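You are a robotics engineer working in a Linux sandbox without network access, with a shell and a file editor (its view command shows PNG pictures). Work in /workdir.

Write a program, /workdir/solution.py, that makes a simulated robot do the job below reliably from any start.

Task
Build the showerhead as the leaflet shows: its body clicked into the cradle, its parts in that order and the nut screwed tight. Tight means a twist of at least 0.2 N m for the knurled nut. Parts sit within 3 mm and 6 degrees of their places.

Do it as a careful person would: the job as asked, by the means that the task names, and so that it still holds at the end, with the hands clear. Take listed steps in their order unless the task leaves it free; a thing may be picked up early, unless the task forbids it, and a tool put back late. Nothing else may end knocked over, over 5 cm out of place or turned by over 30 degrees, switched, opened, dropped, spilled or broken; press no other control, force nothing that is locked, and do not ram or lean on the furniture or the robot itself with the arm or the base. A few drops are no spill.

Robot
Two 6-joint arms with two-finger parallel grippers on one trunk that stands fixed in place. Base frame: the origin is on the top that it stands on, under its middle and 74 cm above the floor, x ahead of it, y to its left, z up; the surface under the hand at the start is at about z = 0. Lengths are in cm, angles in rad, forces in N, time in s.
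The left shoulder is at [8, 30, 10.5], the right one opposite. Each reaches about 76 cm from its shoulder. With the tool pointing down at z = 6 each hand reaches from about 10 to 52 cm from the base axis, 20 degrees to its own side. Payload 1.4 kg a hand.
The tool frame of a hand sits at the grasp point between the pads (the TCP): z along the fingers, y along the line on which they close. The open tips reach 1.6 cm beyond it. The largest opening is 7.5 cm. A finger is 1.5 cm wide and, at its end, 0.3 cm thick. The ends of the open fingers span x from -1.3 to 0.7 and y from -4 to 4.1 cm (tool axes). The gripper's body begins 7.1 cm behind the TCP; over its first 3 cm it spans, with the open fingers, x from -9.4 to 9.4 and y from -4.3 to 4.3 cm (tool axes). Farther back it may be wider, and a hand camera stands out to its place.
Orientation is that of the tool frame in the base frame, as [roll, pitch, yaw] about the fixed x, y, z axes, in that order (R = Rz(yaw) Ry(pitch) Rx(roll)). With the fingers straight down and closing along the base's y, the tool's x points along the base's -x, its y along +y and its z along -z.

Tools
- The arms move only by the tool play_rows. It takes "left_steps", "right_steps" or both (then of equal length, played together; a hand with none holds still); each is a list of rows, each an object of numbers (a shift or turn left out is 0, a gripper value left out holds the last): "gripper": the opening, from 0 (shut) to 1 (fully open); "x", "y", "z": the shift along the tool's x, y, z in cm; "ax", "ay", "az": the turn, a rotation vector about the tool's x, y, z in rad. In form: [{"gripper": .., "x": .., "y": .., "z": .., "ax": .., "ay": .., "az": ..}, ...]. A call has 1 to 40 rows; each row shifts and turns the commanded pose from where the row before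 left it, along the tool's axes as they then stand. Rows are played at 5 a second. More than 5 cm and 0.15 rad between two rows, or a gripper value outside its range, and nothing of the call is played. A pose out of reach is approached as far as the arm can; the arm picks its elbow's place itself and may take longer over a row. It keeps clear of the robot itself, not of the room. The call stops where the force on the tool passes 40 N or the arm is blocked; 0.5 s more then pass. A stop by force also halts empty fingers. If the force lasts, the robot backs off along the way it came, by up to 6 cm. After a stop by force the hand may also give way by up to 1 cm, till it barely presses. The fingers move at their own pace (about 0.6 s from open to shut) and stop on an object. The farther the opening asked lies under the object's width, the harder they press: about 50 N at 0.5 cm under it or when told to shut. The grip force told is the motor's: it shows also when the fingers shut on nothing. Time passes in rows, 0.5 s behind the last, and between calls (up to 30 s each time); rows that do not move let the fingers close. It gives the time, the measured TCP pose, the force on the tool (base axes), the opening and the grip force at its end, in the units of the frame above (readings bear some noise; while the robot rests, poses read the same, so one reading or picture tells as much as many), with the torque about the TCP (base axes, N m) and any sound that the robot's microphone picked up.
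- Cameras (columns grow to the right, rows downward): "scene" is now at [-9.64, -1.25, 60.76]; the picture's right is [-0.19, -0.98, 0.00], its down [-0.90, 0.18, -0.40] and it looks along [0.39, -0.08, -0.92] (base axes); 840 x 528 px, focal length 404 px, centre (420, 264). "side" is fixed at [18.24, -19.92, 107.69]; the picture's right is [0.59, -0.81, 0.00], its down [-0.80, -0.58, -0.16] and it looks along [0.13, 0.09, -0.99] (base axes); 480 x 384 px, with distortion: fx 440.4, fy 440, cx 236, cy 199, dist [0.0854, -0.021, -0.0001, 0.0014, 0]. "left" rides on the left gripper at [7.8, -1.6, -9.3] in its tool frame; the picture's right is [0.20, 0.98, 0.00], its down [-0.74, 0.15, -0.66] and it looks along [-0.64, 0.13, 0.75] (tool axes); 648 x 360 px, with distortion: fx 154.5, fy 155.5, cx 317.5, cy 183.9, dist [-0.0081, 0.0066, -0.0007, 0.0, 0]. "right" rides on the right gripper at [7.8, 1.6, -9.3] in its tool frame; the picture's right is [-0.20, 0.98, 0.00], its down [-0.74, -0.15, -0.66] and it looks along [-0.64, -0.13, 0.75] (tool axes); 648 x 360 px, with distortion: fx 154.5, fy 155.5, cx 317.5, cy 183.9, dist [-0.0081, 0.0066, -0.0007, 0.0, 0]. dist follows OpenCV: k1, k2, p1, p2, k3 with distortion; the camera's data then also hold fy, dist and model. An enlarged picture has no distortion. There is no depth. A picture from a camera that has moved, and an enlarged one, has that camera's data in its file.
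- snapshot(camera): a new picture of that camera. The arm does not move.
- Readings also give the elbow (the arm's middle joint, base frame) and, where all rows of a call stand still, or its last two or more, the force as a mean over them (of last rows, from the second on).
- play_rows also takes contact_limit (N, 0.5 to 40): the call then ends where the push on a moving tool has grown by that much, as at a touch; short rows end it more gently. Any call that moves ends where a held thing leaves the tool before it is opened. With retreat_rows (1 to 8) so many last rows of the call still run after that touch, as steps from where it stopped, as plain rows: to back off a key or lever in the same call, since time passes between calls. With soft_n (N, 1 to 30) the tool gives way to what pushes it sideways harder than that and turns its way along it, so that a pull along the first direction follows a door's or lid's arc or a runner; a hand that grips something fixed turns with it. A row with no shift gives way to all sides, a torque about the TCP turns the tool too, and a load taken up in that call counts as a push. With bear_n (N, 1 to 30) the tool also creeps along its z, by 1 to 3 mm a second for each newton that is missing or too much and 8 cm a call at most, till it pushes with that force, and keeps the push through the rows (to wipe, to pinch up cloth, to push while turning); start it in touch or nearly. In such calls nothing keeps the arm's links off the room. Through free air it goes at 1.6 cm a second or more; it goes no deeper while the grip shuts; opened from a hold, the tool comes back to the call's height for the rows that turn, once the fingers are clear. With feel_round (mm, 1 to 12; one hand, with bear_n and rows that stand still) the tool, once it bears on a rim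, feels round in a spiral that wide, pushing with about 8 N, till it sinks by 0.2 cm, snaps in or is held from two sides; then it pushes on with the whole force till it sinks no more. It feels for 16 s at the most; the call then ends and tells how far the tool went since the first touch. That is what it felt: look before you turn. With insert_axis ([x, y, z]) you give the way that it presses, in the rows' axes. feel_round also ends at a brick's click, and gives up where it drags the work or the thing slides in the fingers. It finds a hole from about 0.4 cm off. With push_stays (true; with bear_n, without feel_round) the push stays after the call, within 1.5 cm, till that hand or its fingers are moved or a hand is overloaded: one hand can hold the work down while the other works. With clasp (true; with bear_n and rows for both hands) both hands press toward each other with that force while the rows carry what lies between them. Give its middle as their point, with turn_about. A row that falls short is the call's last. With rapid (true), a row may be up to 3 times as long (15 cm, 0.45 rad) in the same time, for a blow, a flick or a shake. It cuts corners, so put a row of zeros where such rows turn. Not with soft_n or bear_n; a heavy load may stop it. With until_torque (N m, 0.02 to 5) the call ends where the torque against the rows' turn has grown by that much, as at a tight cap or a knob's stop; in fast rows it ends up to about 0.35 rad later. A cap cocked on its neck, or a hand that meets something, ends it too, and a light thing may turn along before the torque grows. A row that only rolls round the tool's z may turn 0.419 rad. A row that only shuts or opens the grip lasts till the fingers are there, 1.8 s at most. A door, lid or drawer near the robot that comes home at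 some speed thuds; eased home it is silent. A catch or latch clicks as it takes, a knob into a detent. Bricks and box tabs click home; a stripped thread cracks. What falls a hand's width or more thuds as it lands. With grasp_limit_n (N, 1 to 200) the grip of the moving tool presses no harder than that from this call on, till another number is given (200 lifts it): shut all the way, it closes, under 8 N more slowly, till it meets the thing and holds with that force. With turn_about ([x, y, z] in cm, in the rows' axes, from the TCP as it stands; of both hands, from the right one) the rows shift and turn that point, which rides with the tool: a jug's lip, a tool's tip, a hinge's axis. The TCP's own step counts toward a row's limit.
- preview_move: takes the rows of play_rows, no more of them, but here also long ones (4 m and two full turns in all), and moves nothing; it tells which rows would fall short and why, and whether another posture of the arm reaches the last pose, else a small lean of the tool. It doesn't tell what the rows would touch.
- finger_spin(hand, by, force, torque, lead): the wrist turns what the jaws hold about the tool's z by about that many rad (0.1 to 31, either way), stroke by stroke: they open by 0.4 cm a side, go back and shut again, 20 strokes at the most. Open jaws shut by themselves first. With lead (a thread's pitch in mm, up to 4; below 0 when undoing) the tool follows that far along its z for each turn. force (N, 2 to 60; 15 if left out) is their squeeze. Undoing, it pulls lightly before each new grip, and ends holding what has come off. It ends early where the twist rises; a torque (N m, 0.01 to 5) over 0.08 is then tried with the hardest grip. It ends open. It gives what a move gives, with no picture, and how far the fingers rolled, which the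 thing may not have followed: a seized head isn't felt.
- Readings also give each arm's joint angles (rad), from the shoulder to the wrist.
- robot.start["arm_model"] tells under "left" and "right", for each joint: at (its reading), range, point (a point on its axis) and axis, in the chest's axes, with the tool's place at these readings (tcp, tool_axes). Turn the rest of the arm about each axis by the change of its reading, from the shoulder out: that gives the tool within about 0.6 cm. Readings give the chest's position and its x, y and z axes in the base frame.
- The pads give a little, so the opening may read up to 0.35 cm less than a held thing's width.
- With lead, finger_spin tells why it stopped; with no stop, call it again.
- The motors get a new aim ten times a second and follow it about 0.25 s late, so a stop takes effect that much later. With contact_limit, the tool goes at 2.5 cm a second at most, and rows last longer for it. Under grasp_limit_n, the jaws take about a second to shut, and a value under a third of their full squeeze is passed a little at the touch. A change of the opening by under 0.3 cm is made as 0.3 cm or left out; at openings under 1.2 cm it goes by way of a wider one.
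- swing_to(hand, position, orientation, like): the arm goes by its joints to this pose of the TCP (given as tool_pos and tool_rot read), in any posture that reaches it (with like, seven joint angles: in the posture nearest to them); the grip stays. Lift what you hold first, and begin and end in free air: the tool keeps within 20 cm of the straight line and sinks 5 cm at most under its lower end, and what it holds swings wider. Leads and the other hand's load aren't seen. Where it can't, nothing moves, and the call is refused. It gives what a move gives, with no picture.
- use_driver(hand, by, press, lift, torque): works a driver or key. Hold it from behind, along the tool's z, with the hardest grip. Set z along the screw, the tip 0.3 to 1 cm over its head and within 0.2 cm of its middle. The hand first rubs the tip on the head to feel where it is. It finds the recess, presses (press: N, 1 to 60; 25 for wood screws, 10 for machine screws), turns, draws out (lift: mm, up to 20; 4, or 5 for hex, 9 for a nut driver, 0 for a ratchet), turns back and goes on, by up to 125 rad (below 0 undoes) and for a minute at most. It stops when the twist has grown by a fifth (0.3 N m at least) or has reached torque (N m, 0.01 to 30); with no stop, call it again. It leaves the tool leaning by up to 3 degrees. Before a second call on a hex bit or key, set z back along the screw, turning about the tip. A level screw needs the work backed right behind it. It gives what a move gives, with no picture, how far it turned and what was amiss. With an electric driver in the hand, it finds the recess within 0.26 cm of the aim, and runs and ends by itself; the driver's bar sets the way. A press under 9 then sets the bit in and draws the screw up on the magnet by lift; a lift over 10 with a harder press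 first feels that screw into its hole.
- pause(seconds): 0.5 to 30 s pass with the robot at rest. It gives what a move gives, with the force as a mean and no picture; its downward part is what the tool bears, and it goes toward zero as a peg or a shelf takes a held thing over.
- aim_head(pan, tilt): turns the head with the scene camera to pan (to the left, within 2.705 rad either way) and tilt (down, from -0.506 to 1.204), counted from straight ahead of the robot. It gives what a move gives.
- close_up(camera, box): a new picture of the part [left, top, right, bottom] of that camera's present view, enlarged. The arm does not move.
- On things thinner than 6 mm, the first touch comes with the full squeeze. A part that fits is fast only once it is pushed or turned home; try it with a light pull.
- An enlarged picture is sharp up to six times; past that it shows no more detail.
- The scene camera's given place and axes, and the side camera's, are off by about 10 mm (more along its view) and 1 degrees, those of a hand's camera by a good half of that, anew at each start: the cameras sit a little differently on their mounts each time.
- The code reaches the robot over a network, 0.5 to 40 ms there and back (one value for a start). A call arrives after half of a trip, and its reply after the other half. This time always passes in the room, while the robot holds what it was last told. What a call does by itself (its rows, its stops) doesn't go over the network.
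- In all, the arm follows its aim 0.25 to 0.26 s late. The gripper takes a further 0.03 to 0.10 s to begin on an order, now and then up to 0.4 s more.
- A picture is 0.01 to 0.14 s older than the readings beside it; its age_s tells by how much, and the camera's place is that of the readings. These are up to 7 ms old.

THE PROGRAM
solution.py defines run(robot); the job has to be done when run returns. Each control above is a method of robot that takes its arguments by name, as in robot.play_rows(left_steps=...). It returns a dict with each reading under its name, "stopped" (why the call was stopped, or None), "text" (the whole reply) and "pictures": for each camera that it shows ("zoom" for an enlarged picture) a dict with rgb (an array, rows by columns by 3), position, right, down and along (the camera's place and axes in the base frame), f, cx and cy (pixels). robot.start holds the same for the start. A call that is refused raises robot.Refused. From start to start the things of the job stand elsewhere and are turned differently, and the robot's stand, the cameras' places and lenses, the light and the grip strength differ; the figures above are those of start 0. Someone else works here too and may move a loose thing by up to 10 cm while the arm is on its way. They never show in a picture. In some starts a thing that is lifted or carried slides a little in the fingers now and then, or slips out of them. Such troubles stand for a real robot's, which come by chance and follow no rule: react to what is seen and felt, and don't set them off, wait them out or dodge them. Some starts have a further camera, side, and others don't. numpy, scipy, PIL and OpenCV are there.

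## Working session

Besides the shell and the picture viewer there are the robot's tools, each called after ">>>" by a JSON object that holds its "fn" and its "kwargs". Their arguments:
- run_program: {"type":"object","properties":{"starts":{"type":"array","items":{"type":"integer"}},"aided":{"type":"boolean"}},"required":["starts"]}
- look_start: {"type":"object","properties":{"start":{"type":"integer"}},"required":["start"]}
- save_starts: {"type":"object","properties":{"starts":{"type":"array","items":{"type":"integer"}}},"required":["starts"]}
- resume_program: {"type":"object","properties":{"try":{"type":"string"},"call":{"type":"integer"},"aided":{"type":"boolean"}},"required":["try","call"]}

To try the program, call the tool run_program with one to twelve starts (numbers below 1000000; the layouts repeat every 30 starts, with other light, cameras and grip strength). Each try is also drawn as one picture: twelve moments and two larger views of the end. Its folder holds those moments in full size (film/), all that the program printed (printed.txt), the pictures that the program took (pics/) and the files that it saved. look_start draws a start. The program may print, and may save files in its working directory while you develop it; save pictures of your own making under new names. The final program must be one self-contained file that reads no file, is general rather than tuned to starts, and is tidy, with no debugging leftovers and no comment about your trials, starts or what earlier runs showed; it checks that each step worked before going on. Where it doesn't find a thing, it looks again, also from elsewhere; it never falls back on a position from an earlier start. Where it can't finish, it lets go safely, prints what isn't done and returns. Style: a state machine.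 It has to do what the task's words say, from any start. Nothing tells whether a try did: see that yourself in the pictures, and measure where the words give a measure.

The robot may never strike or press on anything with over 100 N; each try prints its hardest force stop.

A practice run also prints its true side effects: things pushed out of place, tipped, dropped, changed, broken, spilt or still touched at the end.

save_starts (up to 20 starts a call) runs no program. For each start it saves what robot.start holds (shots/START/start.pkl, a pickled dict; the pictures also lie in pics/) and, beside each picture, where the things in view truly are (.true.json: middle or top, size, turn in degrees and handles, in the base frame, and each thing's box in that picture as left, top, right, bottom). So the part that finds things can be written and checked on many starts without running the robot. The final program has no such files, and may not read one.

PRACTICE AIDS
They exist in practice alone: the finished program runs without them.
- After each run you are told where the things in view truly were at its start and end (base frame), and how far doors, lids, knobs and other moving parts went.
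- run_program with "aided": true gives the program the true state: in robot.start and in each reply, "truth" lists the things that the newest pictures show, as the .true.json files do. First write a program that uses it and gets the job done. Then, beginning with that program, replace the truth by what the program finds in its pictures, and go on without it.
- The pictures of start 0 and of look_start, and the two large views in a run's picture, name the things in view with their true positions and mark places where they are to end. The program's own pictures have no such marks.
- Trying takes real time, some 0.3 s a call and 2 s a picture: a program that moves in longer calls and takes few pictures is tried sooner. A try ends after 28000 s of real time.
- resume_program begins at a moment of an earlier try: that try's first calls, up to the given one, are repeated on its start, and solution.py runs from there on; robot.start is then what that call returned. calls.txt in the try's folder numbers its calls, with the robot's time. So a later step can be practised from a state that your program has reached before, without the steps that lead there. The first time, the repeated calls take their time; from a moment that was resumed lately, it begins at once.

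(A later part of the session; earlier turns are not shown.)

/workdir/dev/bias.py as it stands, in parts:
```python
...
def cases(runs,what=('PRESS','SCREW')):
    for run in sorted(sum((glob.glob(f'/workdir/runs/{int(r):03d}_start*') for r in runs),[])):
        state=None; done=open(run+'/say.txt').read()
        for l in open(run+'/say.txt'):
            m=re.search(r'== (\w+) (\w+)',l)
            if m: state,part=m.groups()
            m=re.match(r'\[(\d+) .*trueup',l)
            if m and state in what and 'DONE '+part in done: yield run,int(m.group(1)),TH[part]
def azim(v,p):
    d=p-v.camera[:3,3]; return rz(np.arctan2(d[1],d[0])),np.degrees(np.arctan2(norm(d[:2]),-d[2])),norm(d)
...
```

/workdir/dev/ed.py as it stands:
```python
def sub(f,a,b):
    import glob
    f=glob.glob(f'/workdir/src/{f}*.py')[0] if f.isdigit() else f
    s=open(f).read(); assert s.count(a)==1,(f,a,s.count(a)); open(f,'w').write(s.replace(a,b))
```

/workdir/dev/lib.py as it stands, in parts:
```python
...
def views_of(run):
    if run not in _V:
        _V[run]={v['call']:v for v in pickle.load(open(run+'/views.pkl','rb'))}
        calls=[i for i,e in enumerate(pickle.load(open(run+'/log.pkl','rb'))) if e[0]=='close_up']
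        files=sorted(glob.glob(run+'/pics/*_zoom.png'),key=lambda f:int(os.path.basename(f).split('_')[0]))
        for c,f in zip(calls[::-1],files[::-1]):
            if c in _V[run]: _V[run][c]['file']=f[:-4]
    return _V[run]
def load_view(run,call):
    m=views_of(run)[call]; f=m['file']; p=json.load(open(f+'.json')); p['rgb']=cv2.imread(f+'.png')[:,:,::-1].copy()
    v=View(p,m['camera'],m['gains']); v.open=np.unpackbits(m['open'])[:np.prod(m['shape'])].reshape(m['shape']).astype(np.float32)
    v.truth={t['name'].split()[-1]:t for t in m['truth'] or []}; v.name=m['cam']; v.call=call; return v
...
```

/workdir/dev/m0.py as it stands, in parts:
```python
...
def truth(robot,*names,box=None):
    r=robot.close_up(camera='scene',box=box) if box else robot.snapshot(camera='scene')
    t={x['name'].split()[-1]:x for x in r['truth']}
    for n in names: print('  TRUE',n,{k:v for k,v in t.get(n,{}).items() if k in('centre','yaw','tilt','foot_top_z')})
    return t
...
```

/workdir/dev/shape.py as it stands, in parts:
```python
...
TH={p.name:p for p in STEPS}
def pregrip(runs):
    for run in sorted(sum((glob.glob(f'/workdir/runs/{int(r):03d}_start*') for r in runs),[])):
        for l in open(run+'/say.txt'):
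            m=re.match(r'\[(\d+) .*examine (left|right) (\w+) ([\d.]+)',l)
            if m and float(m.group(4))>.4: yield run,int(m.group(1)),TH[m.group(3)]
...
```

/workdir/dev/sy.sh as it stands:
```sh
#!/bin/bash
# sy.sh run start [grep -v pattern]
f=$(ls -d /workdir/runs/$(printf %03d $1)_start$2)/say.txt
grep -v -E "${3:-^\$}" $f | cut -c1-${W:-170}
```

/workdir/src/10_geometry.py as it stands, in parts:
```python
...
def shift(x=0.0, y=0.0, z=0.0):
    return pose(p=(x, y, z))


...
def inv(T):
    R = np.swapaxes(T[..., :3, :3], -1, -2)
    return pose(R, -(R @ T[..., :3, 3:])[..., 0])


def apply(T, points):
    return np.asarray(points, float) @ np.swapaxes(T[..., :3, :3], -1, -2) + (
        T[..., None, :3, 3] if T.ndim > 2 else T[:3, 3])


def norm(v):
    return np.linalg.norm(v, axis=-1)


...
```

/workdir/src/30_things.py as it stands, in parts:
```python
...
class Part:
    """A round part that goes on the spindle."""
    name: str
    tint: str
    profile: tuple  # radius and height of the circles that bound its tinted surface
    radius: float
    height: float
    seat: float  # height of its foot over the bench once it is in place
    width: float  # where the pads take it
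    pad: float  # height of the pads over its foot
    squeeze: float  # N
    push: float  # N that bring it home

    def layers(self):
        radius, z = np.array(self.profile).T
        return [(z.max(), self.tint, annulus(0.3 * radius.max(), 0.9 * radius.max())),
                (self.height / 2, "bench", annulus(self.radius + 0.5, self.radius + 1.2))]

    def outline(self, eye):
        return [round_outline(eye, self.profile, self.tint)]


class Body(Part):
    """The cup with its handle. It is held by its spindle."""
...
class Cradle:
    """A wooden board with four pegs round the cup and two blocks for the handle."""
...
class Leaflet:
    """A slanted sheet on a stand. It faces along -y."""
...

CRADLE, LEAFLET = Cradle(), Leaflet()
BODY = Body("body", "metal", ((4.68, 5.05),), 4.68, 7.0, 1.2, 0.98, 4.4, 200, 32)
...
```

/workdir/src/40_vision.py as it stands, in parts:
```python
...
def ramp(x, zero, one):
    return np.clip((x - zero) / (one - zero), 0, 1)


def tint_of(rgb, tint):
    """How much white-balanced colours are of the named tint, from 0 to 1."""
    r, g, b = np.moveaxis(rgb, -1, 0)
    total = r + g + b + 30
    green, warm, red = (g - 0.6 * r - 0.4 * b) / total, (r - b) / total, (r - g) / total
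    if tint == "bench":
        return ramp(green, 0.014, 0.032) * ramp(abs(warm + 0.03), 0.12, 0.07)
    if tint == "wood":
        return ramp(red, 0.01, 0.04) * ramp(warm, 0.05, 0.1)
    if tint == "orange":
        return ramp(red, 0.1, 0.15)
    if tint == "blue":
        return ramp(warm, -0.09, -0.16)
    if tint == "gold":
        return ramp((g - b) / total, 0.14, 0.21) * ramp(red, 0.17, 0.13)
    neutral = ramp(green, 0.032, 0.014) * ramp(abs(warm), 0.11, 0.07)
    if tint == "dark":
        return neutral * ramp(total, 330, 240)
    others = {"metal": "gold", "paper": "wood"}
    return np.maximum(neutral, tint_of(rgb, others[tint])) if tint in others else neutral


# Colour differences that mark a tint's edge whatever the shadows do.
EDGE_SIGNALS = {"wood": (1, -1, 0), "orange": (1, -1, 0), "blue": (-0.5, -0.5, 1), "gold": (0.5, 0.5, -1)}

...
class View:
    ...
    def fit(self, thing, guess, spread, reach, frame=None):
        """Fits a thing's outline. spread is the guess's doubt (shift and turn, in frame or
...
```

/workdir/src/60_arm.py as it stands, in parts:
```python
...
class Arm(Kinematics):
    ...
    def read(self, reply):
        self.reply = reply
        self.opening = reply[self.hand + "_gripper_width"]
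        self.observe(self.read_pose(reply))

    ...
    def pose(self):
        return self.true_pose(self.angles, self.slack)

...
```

View /workdir/tmp/a.png

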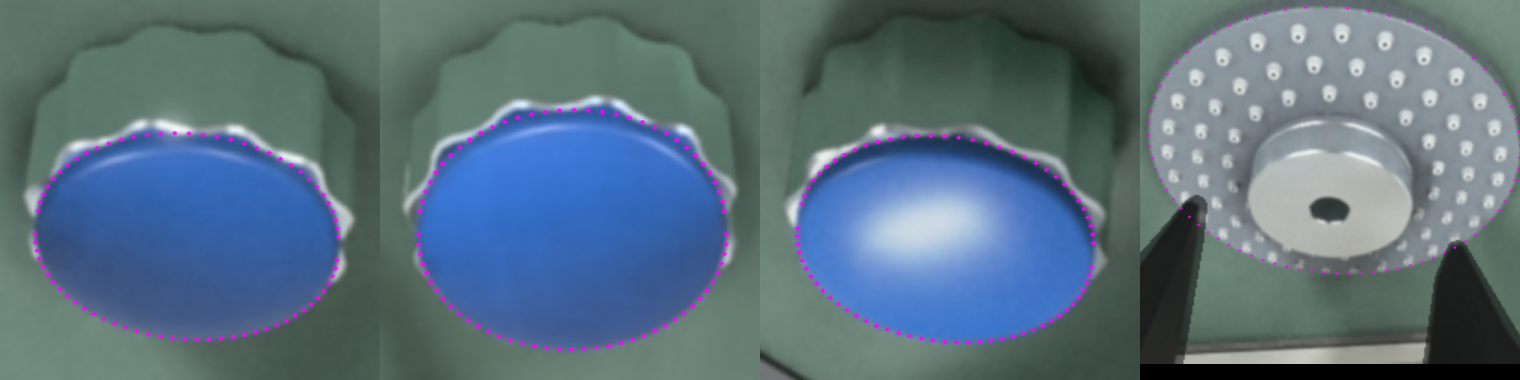

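```bash
cd /workdir; python - <<'E'
import sys; sys.path.insert(0,'dev')
from ed import sub
sub('40','''    if tint == "gold":''','''    if tint == "bluish":
        return ramp((b - g) / total, 0.025, 0.05)
    if tint == "gold":''')
sub('40','''EDGE_SIGNALS = {"wood": (1, -1, 0), "orange": (1, -1, 0), "blue": (-0.5, -0.5, 1), "gold": (0.5, 0.5, -1)}''','''EDGE_SIGNALS = {"wood": (1, -1, 0), "orange": (1, -1, 0), "gold": (0.5, 0.5, -1),
                "blue": (-0.5, -0.5, 1), "bluish": (-0.3, -0.7, 1)}''')
s=open('src/30_things.py').read(); s=s[:s.index('CRADLE, LEAFLET = ')]+'''def disc(radius, height, chamfer=0.04):
    return (radius - chamfer, 0), (radius, chamfer), (radius, height - chamfer), (radius - chamfer, height)


CRADLE, LEAFLET = Cradle(), Leaflet()
BODY = Body("body", "metal", ((4.68, 5.05),), 4.68, 7.0, 1.2, 0.98, 4.4, 200)
STRAINER = Part("strainer", "grey", ((2.92, 0.75), (2.87, 0.8)), 2.9, 0.8, 1.9, 5.8, 0.68, 25)
FILTER = Part("filter", "grey", disc(2.92, 1.02), 2.9, 1.0, 2.7, 5.8, 0.72, 20)
CARTRIDGE = Part("cartridge", "orange", disc(2.93, 1.02), 2.9, 1.0, 3.7, 5.8, 0.72, 25)
ROTOR = Part("rotor", "blue", disc(2.82, 0.82), 2.8, 0.8, 4.7, 5.6, 0.68, 25)
SEAL = Part("seal", "dark", disc(0.91, 0.81), 0.9, 0.8, 5.5, 1.8, 0.68, 4)
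PLATE = Part("plate", "grey", ((4.22, 0.22), (4.39, 0.35), (4.39, 0.4), (4.18, 0.49)), 4.35, 1.6, 5.7, 3.8, 1.35, 25)
NUT = Part("nut", "bluish", ((1.27, 1.2), (1.27, 1.36), (1.16, 1.43)), 1.4, 1.45, 7.3, 2.8, 1.05, 200)
STEPS = (BODY, STRAINER, FILTER, CARTRIDGE, ROTOR, SEAL, PLATE, NUT)


'''
s=s.replace("    push: float  # N that bring it home\n","")
open('src/30_things.py','w').write(s)
E
cd dev; cat > bias2.py <<'E'
from bias import *
from shape import pregrip
runs=sys.argv[1:]; res={}
for run,call,part in cases(runs):
    v=load_view(run,call); C=views_of(run)[call]['fits'][-1][2]; t=v.truth.get(part.name)
    if t is None or part not in (SEAL,NUT): continue
    G=C@shift(z=t['foot_top_z'][0]); f=v.fit(part,G,(.5,.5,.5,.02,.02,0),.25); R,ang,d=azim(v,G[:3,3]); res.setdefault(part.name+' loose',[]).append(np.r_[(f.pose[:3,3]-G[:3,3])@R,f.share])
for run in sorted(sum((glob.glob(f'/workdir/runs/{int(r):03d}_start*') for r in runs),[])):
    V=views_of(run); C=None
    for c in sorted(V):
        f=V[c].get('fits',[])
        if f and f[-1][0]=='cradle': C=f[-1][2]
        elif f and C is not None and f[0][0] not in('body','nut','leaflet') and V[c]['cam']!='scene':
            P=f[0][2]; rel=apply(inv(C),P[:3,3])
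            if norm(rel[:2])<1 and 6.5<rel[2]<7.6:
                v=load_view(run,c); part=TH[f[0][0]]; g=v.fit(part,P,(.5,.5,.5,.02,.02,0),.25); R,*_=azim(v,P[:3,3]); t=v.truth[part.name]
                res.setdefault(part.name,[]).append(np.r_[(g.pose[:3,3]-apply(C,(0,0,t['foot_top_z'][0])))@R,g.share])
for k,r in res.items(): r=np.array(r); print('%-12s'%k,len(r),'median along/across/z/share',np.median(r,0),'sd',r.std(0))
Z={}
for r,c,p in pregrip(runs):
    v=load_view(r,c); f=v.fit(p,views_of(r)[c]['fits'][-1][2],(1,1,1,.005,.005,0),.3); Z.setdefault(p.name,[]).append(f.pose[2,3])
print({k:'%.2f+-%.2f'%(np.median(z),np.std(z)) for k,z in Z.items()})
E
python bias2.py 28 29
```

```text
seal loose   7 median along/across/z/share [-0.01 -0.03 -0.1   0.64] sd [0.04 0.06 0.05 0.07]
nut loose    6 median along/across/z/share [ 0.02  0.01 -0.2   1.  ] sd [0.07 0.04 0.02 0.  ]
strainer     10 median along/across/z/share [ 0.09 -0.03  0.01  0.77] sd [0.09 0.06 0.08 0.05]
filter       10 median along/across/z/share [-0.08 -0.01  0.    0.83] sd [0.06 0.04 0.07 0.03]
cartridge    10 median along/across/z/share [-0.04  0.   -0.02  0.98] sd [0.07 0.06 0.04 0.11]
rotor        10 median along/across/z/share [-0.06  0.02  0.03  0.98] sd [0.08 0.05 0.05 0.01]
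seal         9 median along/across/z/share [-0.19 -0.05  0.11  0.92] sd [0.17 0.08 0.29 0.12]
plate        7 median along/across/z/share [-0.07  0.01  0.08  0.82] sd [0.08 0.05 0.03 0.02]
{'body': '0.01+-0.07', 'strainer': '0.00+-0.09', 'filter': '-0.06+-0.15', 'cartridge': '0.07+-0.14', 'rotor': '-0.01+-0.15', 'seal': '-0.01+-0.10', 'plate': '-0.00+-0.08', 'nut': '-0.03+-0.07'}
```

```bash
cd /workdir; python - <<'E'
import pickle,numpy as np,glob
L=pickle.load(open('runs/029_start13/log.pkl','rb'))
for i in range(168,176):
    n,k,e=L[i]; t={x['name'].split()[-1]:x for x in e.get('truth') or []}.get('body')
    print(i,n,len(k.get('right_steps',[])),e.get('clock'),e.get('right_tool_pos'),e.get('right_gripper_width'),e.get('right_grip_force'),[l for l in e['text'].split('\n') if l.startswith(('heard','stopped'))],t and (t['centre'],t.get('tilt')))
print([l for l in L[171][2]['text'].split('\n')][:3])
for r in sorted(glob.glob('runs/029_*')):
    L=pickle.load(open(r+'/log.pkl','rb')); print(r[9:],[(i,l[7:]) for i,(n,k,e) in enumerate(L) for l in e.get('text','').split('\n') if l.startswith('heard')])
E
for s in 0 16 24 26; do echo "--- $s"; W=140 dev/sy.sh 29 $s 'examine|mesh|sight scene|handle' | head -n 14 | tail -n 11; done; echo; W=150 dev/sy.sh 29 8 'examine scene|sight|mesh' | sed -n '/PICK body/,/DONE body/p' | grep -v -E "trueup|bear|examine|handle"
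```

```text
168 play_rows 2 241.2 [56.91, -25.45, 5.25] 0.9 58.7 [] ([64.6, -25.7, 3.5], 0)
169 pause 0 242.2 [56.91, -25.44, 5.25] 0.9 58.7 [] ([64.6, -25.7, 3.5], 0)
170 close_up 0 None None None None [] ([64.6, -25.7, 3.5], 0)
171 play_rows 12 245.5 [56.76, -25.68, 10.9] 0.0 45.3 ['stopped in row 11 (right hand): the held thing left the tool; the commanded pose is now the measured one'] ([63.7, -27.4, 3.5], 0)
172 swing_to 0 246.2 [56.75, -25.69, 10.91] 0.0 45.2 [] ([63.7, -27.4, 3.5], 0)
173 play_rows 3 247.4 [56.75, -25.69, 10.91] 0.0 45.1 [] ([63.7, -27.4, 3.5], 0)
174 play_rows 2 249.1 [56.75, -25.7, 10.91] 0.6 0.1 [] ([63.7, -27.4, 3.5], 0)
175 play_rows 3 250.2 [56.79, -25.77, 10.94] 0.6 0.0 [] ([63.7, -27.4, 3.5], 0)
['clock: 245.5', 'left_tool_pos: [29.25, 30.11, 41.43]', 'left_tool_rot: [3.134, 1.035, 3.14]']
start0 []
start13 [(222, 'snap')]
start14 [(210, 'snap')]
start16 []
start2 [(173, 'snap')]
start21 [(188, 'snap')]
start24 []
start26 []
start3 [(185, 'snap')]
start5 [(178, 'snap')]
start7 [(177, 'snap')]
start8 [(287, 'snap')]
--- 0
[37 32]   route left [(25, 34, 17), (31, 47, 14)]
[39 35]   aside left [ 0.6  -0.01  0.21 -0.5   0.   -0.  ]
[42 40]   aside right [-0.8   0.31 -0.51 -0.19 -0.    0.01]
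[77 57]   aside left [ 1.01 -0.01  0.21 -0.51  0.01 -0.  ]
[78 59]   aside right [-1.2   0.31 -0.48 -0.2   0.    0.  ]
[78 59] !! SETBACK the left arm finds no clear way
[78 59] == RECOVER body
[78 59] == CALIBRATE body
[81 70]   aside left [ 1.   -0.01  0.2  -0.5   0.    0.  ]
[84 72]   aside right [-1.2   0.3  -0.49 -0.2   0.    0.  ]
[85 74]   aside left [ 1.   0.   0.2 -0.5  0.  -0. ]
--- 16
[37 33]   route left [(30, 33, 18), (34, 42, 14)]
[39 37]   aside left [ 0.41  0.01  0.2  -0.49  0.   -0.01]
[42 43]   aside right [-1.4   0.3  -0.49 -0.21 -0.   -0.01]
[117 73]   route left [(22, 55, 16), (-22, 56, 14)]
[119 79]   aside left [ 2.4   0.3  -0.15 -0.45  0.   -0.  ]
[120 83]   aside right [-2.4   0.29 -0.5  -0.2   0.01 -0.  ]
[159 105]   aside left [ 2.4   0.3  -0.14 -0.45 -0.   -0.  ]
[160 106]   aside right [-2.4  0.3 -0.5 -0.2 -0.  -0. ]
[193 125]   aside left [ 2.4   0.3  -0.14 -0.45 -0.   -0.  ]
[194 126]   aside right [-2.4   0.3  -0.51 -0.2   0.    0.  ]
[226 146]   aside left [ 2.4   0.3  -0.15 -0.45  0.    0.  ]
--- 24
[38 33]   aside left [ 0.2   0.01  0.2  -0.5   0.    0.  ]
[41 40]   aside right [-1.41  0.31 -0.51 -0.2   0.    0.02]
[73 48]   aside left [ 0.2   0.01  0.2  -0.5  -0.    0.  ]
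[74 48]   aside right [-1.4   0.31 -0.5  -0.2  -0.    0.01]
[74 48] !! SETBACK the left arm finds no clear way
[74 48] == RECOVER body
[74 48] == CALIBRATE body
[77 57]   aside left [ 0.2   0.01  0.2  -0.5   0.    0.  ]
[80 60]   aside right [-1.4   0.31 -0.5  -0.2   0.01  0.  ]
[81 61]   aside left [ 0.2   0.01  0.2  -0.5  -0.   -0.  ]
[82 62]   aside right [-1.4   0.31 -0.5  -0.2   0.   -0.  ]
--- 26
[37 33]   aside left [-0.01 -0.37  0.37 -0.51 -0.01  0.02]
[40 41]   aside right [-1.01  0.31 -0.5  -0.21 -0.01 -0.  ]
[128 70]   aside left [-0.01 -0.37  0.37 -0.51 -0.01  0.02]
[129 78]   aside right [-2.4   0.28 -0.49 -0.2  -0.   -0.  ]
[172 94]   aside left [-0.01 -0.37  0.37 -0.51 -0.01  0.02]
[173 98]   aside right [-2.4   0.29 -0.49 -0.2   0.   -0.  ]
[218 116]   aside left [-0.01 -0.37  0.37 -0.51 -0.01  0.02]
[219 120]   aside right [-2.4   0.3  -0.5  -0.2  -0.01 -0.  ]
[265 138]   aside left [-0.01 -0.37  0.37 -0.51 -0.01  0.02]
[266 142]   aside right [-2.4   0.3  -0.49 -0.2  -0.    0.  ]
[266 142] !! SETBACK the left arm finds no clear way

[139 178] == PICK body
[152 195]   settle left [-0.04 -0.03 -0.1 ] 0.004
[155 197]   grip [0.9  0.9  0.92 0.88] w 0.88 in tool [-0.51 -0.04  5.29] lean 0.6 [ 46.12 -51.22   0.06] err [ 0.01 -0.34  0.06] yaw 0.6
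[157 200]   grip [0.88 0.89 0.84 0.88] w 0.88 in tool [-0.52 -0.05  5.28] lean 2.1 [ 45.58 -50.9    4.27] err [-0.03 -0.32  0.47] yaw 0.6 tilt 2
[157 200] == SEAT body
[157 200] !! SETBACK the right arm finds no clear way
[157 200] == RECOVER body
[159 209] == SEAT body
[159 209] !! SETBACK the right arm finds no clear way
[159 209] == RECOVER body
[161 217] == SET_DOWN body
[161 217]   route right [(41, -50, 13), (37, -44, 12), (42, -39, 11)]
[168 241] == LOCATE body
[225 273]   route left [(23, 56, 21), (-16, 61, 14)]
[227 279]   aside left [ 2.21  0.29 -0.12 -0.45  0.01 -0.01]
[229 290]   aside right [-2.4   0.31 -0.48 -0.2  -0.    0.  ]
[234 292] == CHOOSE body
[234 292]   hold right cost 1.6 tilt 0.15 [-0.23  0.41 -0.18 -0.38  0.03  0.26]
[234 292] == PICK body
[250 313]   settle left [-0.03  0.11 -0.05] 0.003
[253 315]   grip [0.9  0.92 0.59 0.92] w 0.88 in tool [ 0.77 -0.    5.44] lean 0.4 [ 42.08 -39.46   0.03] err [ 0.18 -0.26  0.03] yaw -0.9
[255 318]   grip [0.87 0.84 0.58 0.86] w 0.88 in tool [0.76 0.   5.45] lean 1.1 [ 41.76 -39.41   5.03] err [ 0.06 -0.31  0.23] yaw -0.9 tilt 1
[255 318] == SEAT body
[255 318]   route right [(42, -30, 12), (38, -15, 11)]
[258 322]   grip [0.95 0.95 0.73 0.95] w 0.88 in tool [0.75 0.01 5.46] lean 1.3 [ 37.29 -14.75   4.56] err [ 0.06 -0.23  0.56] yaw -1.0 tilt 2
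[265 328]   grip [0.95 0.95 0.69 0.98] w 0.88 in tool [0.74 0.01 5.46] lean 0.2 [ 37.59 -15.1    4.56] err [ 0.15 -0.17  0.26] yaw -1.1 tilt 1
[275 337]   grip [0.96 0.96 0.72 0.96] w 0.88 in tool [0.74 0.01 5.46] lean 0.2 [ 37.55 -15.05   4.59] err [ 0.12 -0.13  0.19] yaw -1.0 tilt 1
[292 359]   DONE body [ 37.57 -14.99   1.2 ] err [ 0.04 -0.16  0.  ] yaw -0.1
```

```bash
cd /workdir; wc -l src/*.py; ls dev; ls runs | tail -15
```

```text
   18 src/00_head.py
  108 src/10_geometry.py
  102 src/20_kinematics.py
  129 src/30_things.py
  196 src/40_vision.py
  218 src/50_room.py
  172 src/60_arm.py
  186 src/65_cameras.py
  183 src/70_survey.py
  193 src/75_holds.py
  392 src/80_job.py
 1897 total
bias.py
bias2.py
cal1.py
cal2.py
cal3.py
cal4.py
cal5.py
cal6.py
col.py
dims.py
dims2.py
dl.py
drift.py
e1.py
e10.py
e11.py
e12.py
e13.py
e14.py
e15.py
e2.py
e3.py
e4.py
e5.py
e6.py
e7.py
e8.py
e9.py
ed.py
fing.py
fits.py
geo.py
hooks.py
hv.py
jerr.py
kin0.py
lag.py
lib.py
m0.py
mk.py
mont.py
pr.sh
pr2.sh
rect.py
self2.py
self3.py
shape.py
shape2.py
shape3.py
sheet.py
show.py
slide.py
stiff.py
stiff2.py
sv.py
sy.sh
t1.py
t2.py
t3.py
t4.py
t5.py
t6.py
t7.py
vis0.py
world.py
x1.py
x2.py
027_start14
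028_start1
028_start7
029_start0
029_start13
029_start14
029_start16
029_start2
029_start21
029_start24
029_start26
029_start3
029_start5
029_start7
029_start8
```

```bash
cd /workdir; cat src/00_head.py src/10_geometry.py src/20_kinematics.py src/30_things.py
```

```text
"""Builds the filter showerhead of the leaflet. Lengths are in cm, angles in rad."""
import itertools
from collections import Counter
from dataclasses import dataclass
from enum import Enum, auto

import cv2
import numpy as np
from scipy.sparse.csgraph import dijkstra
from scipy.spatial import Delaunay
from scipy.spatial.distance import cdist
from scipy.spatial.transform import Rotation


class Setback(Exception):
    """A step did not work out; the job looks round and tries again."""


# ---------------------------------------------------------------- geometry

PI = np.pi
UP = np.array([0.0, 0.0, 1.0])
DOWN = np.diag([-1.0, 1.0, -1.0])  # tool axes with the fingers pointing down


def axis_turn(axis, angle):
    """Rotation(s) about a coordinate axis; angle may be an array."""
    angle = np.asarray(angle, float)
    i, j = (axis + 1) % 3, (axis + 2) % 3
    R = np.zeros(angle.shape + (3, 3))
    R[..., axis, axis] = 1
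    R[..., i, i] = R[..., j, j] = np.cos(angle)
    R[..., j, i] = np.sin(angle)
    R[..., i, j] = -R[..., j, i]
    return R


def rx(angle):
    return axis_turn(0, angle)


def ry(angle):
    return axis_turn(1, angle)


def rz(angle):
    return axis_turn(2, angle)


def rot(vector):
    return cv2.Rodrigues(np.array(vector, float))[0]


def rotvec(R):
    return Rotation.from_matrix(R).as_rotvec()


def pose(R=np.eye(3), p=(0, 0, 0)):
    R, p = np.asarray(R, float), np.asarray(p, float)
    T = np.zeros(np.broadcast_shapes(R.shape[:-2], p.shape[:-1]) + (4, 4))
    T[..., :3, :3], T[..., :3, 3], T[..., 3, 3] = R, p, 1
    return T


def shift(x=0.0, y=0.0, z=0.0):
    return pose(p=(x, y, z))


def nudge(x):
    """The small motion given by a shift and a rotation vector."""
    return pose(rot(x[3:6]), x[:3])


def unnudge(T):
    return np.concatenate([T[..., :3, 3], rotvec(T[..., :3, :3])], -1)


def inv(T):
    R = np.swapaxes(T[..., :3, :3], -1, -2)
    return pose(R, -(R @ T[..., :3, 3:])[..., 0])


def apply(T, points):
    return np.asarray(points, float) @ np.swapaxes(T[..., :3, :3], -1, -2) + (
        T[..., None, :3, 3] if T.ndim > 2 else T[:3, 3])


def norm(v):
    return np.linalg.norm(v, axis=-1)


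def unit(v):
    return v / np.maximum(norm(v), 1e-9)[..., None]


def wrap(angle):
    return (angle + PI) % (2 * PI) - PI


def heading(T):
    return np.arctan2(T[1, 0], T[0, 0])


def lean(T):
    """The angle between a thing's z axis and the vertical."""
    return np.arccos(np.clip(T[2, 2], -1, 1))


def flat(x, y, yaw=0.0, z=0.0):
    return pose(rz(yaw), (x, y, z))


def ring(radius, z=0.0, count=12):
    a = np.arange(count) * 2 * PI / count
    return np.c_[radius * np.cos(a), radius * np.sin(a), np.full(count, z)]


def corners(lo, hi):
    return np.array(list(itertools.product(*zip(lo, hi))), float)


def jacobian(f, x, step=1e-5):
    y = f(x)
    return y, np.stack([(f(x + step * e) - y) / step for e in np.eye(len(x))], -1)


# -------------------------------------------------------------- kinematics

class Kinematics:
    """One arm. Its six joint angles are counted from the pose with the upper
    arm upright, the forearm ahead and the fingers down.

    The nominal model matches the robot's readings. The true model adds the
    errors that are learnt from the hand camera: a shifted base, joint offsets,
    the camera's seat, play in the gears and the wrist's sag.
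    """

    SHOULDER, UPPER, FORE, DROP = 2.0, 26.41, np.array([24.5, 0.0, 6.0]), 7.4
    WRIST_TO_TCP = np.array([4.4, 0.0, 16.625])
    BASE, OFFSET, SEAT, PLAY, SAG = (slice(0, 6), slice(6, 12), slice(12, 18),
                                     slice(18, 24), slice(24, 26))
    PRIOR = np.r_[np.zeros(18), np.radians([.16, .03, .03, .04, .1, .05]), .007, .015]
    SPREAD = np.r_[[.7] * 3, .02, .02, .001, .02, .02, .025, .04, .03, .03,
                   [.45] * 3, [.009] * 3, [.0006] * 6, .004, .004]

    def __init__(self, hand, start):
        model = start["arm_model"][hand]
        self.hand = hand
        self.side = 1 if hand == "left" else -1
        self.origin = np.r_[model["point"][0][:2], model["point"][1][2] + start["chest position"][2]]
        ends = np.array([self.from_reading(q) for q in np.array(model["range"]).T])
        self.lo, self.hi = ends.min(0), ends.max(0)
        self.errors = self.PRIOR.copy()

    def read_pose(self, reply):
        R = Rotation.from_euler("xyz", reply[self.hand + "_tool_rot"]).as_matrix()
        return pose(R, reply[self.hand + "_tool_pos"])

    def from_reading(self, q):
        s = self.side
        return np.array([-s * q[0], q[1], q[3] - PI / 2, q[4] - PI / 2, s * (q[5] - PI / 2), s * q[6]])

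    def to_reading(self, a):
        s = self.side
        return [float(q) for q in (-s * a[0], a[1], 0, a[2] + PI / 2, a[3] + PI / 2,
                                   s * a[4] + PI / 2, s * a[5])]

    def chain(self, a):
        """Shoulder, elbow, forearm end, wrist and tool pose for joint angles a."""
        R = rz(a[..., 0])
        shoulder = self.origin + R[..., 0] * self.SHOULDER
        R = R @ ry(a[..., 1])
        elbow = shoulder + R[..., 2] * self.UPPER
        R = R @ ry(a[..., 2])
        end = elbow + R @ self.FORE
        R = R @ ry(a[..., 3])
        wrist = end - R[..., 2] * self.DROP
        R = R @ rx(a[..., 4]) @ rz(a[..., 5]) @ DOWN
        return shoulder, elbow, end, wrist, pose(R, wrist + R @ self.WRIST_TO_TCP)

    def forward(self, a):
        return self.chain(a)[-1]

    def inverse(self, T):
        """Joint angles for nominal tool pose(s) T; NaN where out of reach."""
        R = T[..., :3, :3]
        w = T[..., :3, 3] - R @ self.WRIST_TO_TCP - self.origin
        swivel = np.arctan2(w[..., 1], w[..., 0])
        M = rz(-swivel) @ R @ DOWN
        pitch = np.arctan2(M[..., 0, 2], M[..., 2, 2])
        r = norm(w[..., :2]) - self.SHOULDER + self.DROP * np.sin(pitch)
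        z = w[..., 2] + self.DROP * np.cos(pitch)
        upper, fore = self.UPPER, norm(self.FORE)
        c = (r * r + z * z - upper ** 2 - fore ** 2) / (2 * upper * fore)
        bend = np.arccos(np.where(abs(c) < 1, c, np.nan))
        lift = np.arctan2(r, z) - np.arctan2(fore * np.sin(bend), upper + fore * c)
        elbow = bend - np.arctan2(self.FORE[0], self.FORE[2])
        return np.stack([swivel, lift, elbow, pitch - lift - elbow,
                         np.arcsin(np.clip(-M[..., 1, 2], -1, 1)),
                         np.arctan2(M[..., 1, 0], M[..., 1, 1])], -1)

    def room(self, a):
        """How far the joints are from their ends, the elbow from straight and the wrist from the base."""
        bend = a[..., 2] + np.arctan2(self.FORE[0], self.FORE[2])
        ahead = ((self.chain(a)[3] - self.origin) * rz(a[..., 0])[..., 0]).sum(-1)
        spare = np.min([np.minimum(a - self.lo, self.hi - a).min(-1), bend - 0.12, (ahead - 4) / 20], 0)
        return np.nan_to_num(spare, nan=-1.0)

    def _base(self, errors):
        return pose(p=self.origin) @ nudge(errors[self.BASE]) @ pose(p=-self.origin)

    def _bias(self, a, errors):
        pitch = a[..., 1:4].sum(-1)
        bias = np.zeros_like(a) + errors[self.OFFSET]
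        bias[..., 3] -= errors[self.SAG][0] * 1.5 * np.sin(pitch)
        bias[..., 4] -= errors[self.SAG][1] * 0.7 * np.cos(pitch) * np.sin(a[..., 4])
        return bias

    def true_pose(self, a, slack=0.0, errors=None):
        """Where the tool really is; slack is each gear's side of its play, -1 to 1."""
        errors = self.errors if errors is None else errors
        return self._base(errors) @ self.forward(a + self._bias(a, errors) + slack * errors[self.PLAY])

    def true_inverse(self, T):
        a = self.inverse(inv(self._base(self.errors)) @ T)
        return a - self._bias(a, self.errors)


# ------------------------------------------------------------------ things
# A thing's frame has its origin under the spindle's axis, at the thing's foot.
# For the body and the cradle, x runs along the handle.

def patch(x0, x1, y0, y1, step=0.25):
    x, y = np.meshgrid(np.arange(x0, x1 + 1e-6, step), np.arange(y0, y1 + 1e-6, step))
    return np.c_[x.ravel(), y.ravel()]


def annulus(inner, outer):
    points = patch(-6.5, 6.5, -6.5, 6.5)
    return points[(norm(points) >= inner) & (norm(points) <= outer)]


def round_outline(eye, profile, tint, count=72):
    """Outline of a turned shape seen from eye: points, tangents, outward normals."""
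    radius, z = np.array(profile).T
    out = ring(1.0, count=count)
    widest = np.arctan2(radius - (out @ eye)[:, None], eye[2] - z).argmax(1)
    return out * radius[widest, None] + z[widest, None] * UP, np.cross(UP, out), out, tint


def rod_outline(eye, a, b, radius, out, tint, count=12):
    """The side of a rod (or rounded edge) from a to b that faces roughly along out."""
    points = np.linspace(a, b, count)
    along = np.tile(unit(np.subtract(b, a)), (count, 1))
    normal = unit(np.cross(points - eye, along))
    normal *= np.sign(normal @ out)[:, None]
    return points + radius * normal, along, normal, tint


@dataclass(frozen=True)
class Part:
    """A round part that goes on the spindle."""
    name: str
    tint: str
    profile: tuple  # radius and height of the circles that bound its tinted surface
    radius: float
    height: float
    seat: float  # height of its foot over the bench once it is in place
    width: float  # where the pads take it
    pad: float  # height of the pads over its foot
    squeeze: float  # N

    def layers(self):
        radius, z = np.array(self.profile).T
        return [(z.max(), self.tint, annulus(0.3 * radius.max(), 0.9 * radius.max())),
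                (self.height / 2, "bench", annulus(self.radius + 0.5, self.radius + 1.2))]

    def outline(self, eye):
        return [round_outline(eye, self.profile, self.tint)]


class Body(Part):
    """The cup with its handle. It is held by its spindle."""
    RIM, TIP, HANDLE = 5.05, 7.0, (4.7, 19.9, 1.3, 1.3)  # handle: from, to, height, radius

    def layers(self):
        return [(self.RIM, "metal", annulus(0, 4.2)), (self.RIM, "bench", annulus(5.2, 6.2)),
                (self.TIP - 1.0, "gold", annulus(0, 0.3))]

    def outline(self, eye):
        across = np.cross(UP, eye)
        return super().outline(eye) + [
            rod_outline(eye, (0, 0, low), (0, 0, high), radius, side * across, "gold", 8)
            for low, high, radius in ((1.5, 5.0, 0.49), (5.5, 6.7, 0.4)) for side in (-1, 1)]


class Cradle:
    """A wooden board with four pegs round the cup and two blocks for the handle."""
    name = "cradle"
    LO, HI, ROUNDING = np.array([-5.99, -5.535, 0]), np.array([19.07, 5.535, 1.21]), (0.2, 0.16)
    MIDDLE, PEG, PEG_TOP = 6.54, 3.8, 4.0

    def layers(self):
        (x0, y0, _), (x1, y1, z) = self.LO, self.HI
        around = patch(x0 - 2, x1 + 2, y0 - 2, y1 + 2, 0.5)
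        outside = (abs(around - (self.MIDDLE, 0)) > (self.HI - self.LO)[:2] / 2 + 0.7).any(1)
        return [(z, "wood", patch(x0, x1, y0, y1, 0.5)), (z / 2, "bench", around[outside])]

    def outline(self, eye):
        sides = []
        for axis, (sign, bound) in itertools.product((0, 1), ((-1, self.LO), (1, self.HI))):
            top = sign * (eye[axis] - bound[axis]) < 0
            radius = self.ROUNDING[int(top)]
            ends = np.array([self.LO + 0.6, self.HI - 0.6])
            ends[:, axis] = bound[axis] - sign * radius
            ends[:, 2] = self.HI[2] - radius if top else radius
            out = sign * np.eye(3)[axis] + (UP if top else -UP)
            sides.append(rod_outline(eye, *ends, radius, out, "wood", (20, 40)[axis]))
        return sides


class Leaflet:
    """A slanted sheet on a stand. It faces along -y."""
    name = "leaflet"
    HALF, FRONT, BACK, TOP = 21.0, -9.65, 9.65, (3.75, 26.5)

    def face(self, x, z):
        return np.array([x, self.FRONT + (self.TOP[0] - self.FRONT) * z / self.TOP[1], z])

    def layers(self):
        rows = [(z, "paper", patch(-20.5, 20.5, *[self.face(0, z)[1]] * 2)) for z in (1.0, 6.0)]
        ends = patch(22, 24, self.FRONT - 1, self.FRONT + 1)
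        return rows + [(0.0, "bench", patch(-20.5, 20.5, self.FRONT - 2, self.FRONT - 1)),
                       (0.0, "bench", np.r_[ends, ends * (-1, 1)])]

    def outline(self, eye):
        return [rod_outline(eye, self.face(-20, 0.1), self.face(20, 0.1), 0, -UP, "paper", 40)] + [
            rod_outline(eye, self.face(x, 1), self.face(x, 12), 0, (x, 0, 0), "paper")
            for x in (-self.HALF, self.HALF)]


def disc(radius, height, chamfer=0.04):
    return (radius - chamfer, 0), (radius, chamfer), (radius, height - chamfer), (radius - chamfer, height)


CRADLE, LEAFLET = Cradle(), Leaflet()
BODY = Body("body", "metal", ((4.68, 5.05),), 4.68, 7.0, 1.2, 0.98, 4.4, 200)
STRAINER = Part("strainer", "grey", ((2.92, 0.75), (2.87, 0.8)), 2.9, 0.8, 1.9, 5.8, 0.68, 25)
FILTER = Part("filter", "grey", disc(2.92, 1.02), 2.9, 1.0, 2.7, 5.8, 0.72, 20)
CARTRIDGE = Part("cartridge", "orange", disc(2.93, 1.02), 2.9, 1.0, 3.7, 5.8, 0.72, 25)
ROTOR = Part("rotor", "blue", disc(2.82, 0.82), 2.8, 0.8, 4.7, 5.6, 0.68, 25)
SEAL = Part("seal", "dark", disc(0.91, 0.81), 0.9, 0.8, 5.5, 1.8, 0.68, 4)
PLATE = Part("plate", "grey", ((4.22, 0.22), (4.39, 0.35), (4.39, 0.4), (4.18, 0.49)), 4.35, 1.6, 5.7, 3.8, 1.35, 25)
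NUT = Part("nut", "bluish", ((1.27, 1.2), (1.27, 1.36), (1.16, 1.43)), 1.4, 1.45, 7.3, 2.8, 1.05, 200)
STEPS = (BODY, STRAINER, FILTER, CARTRIDGE, ROTOR, SEAL, PLATE, NUT)
```

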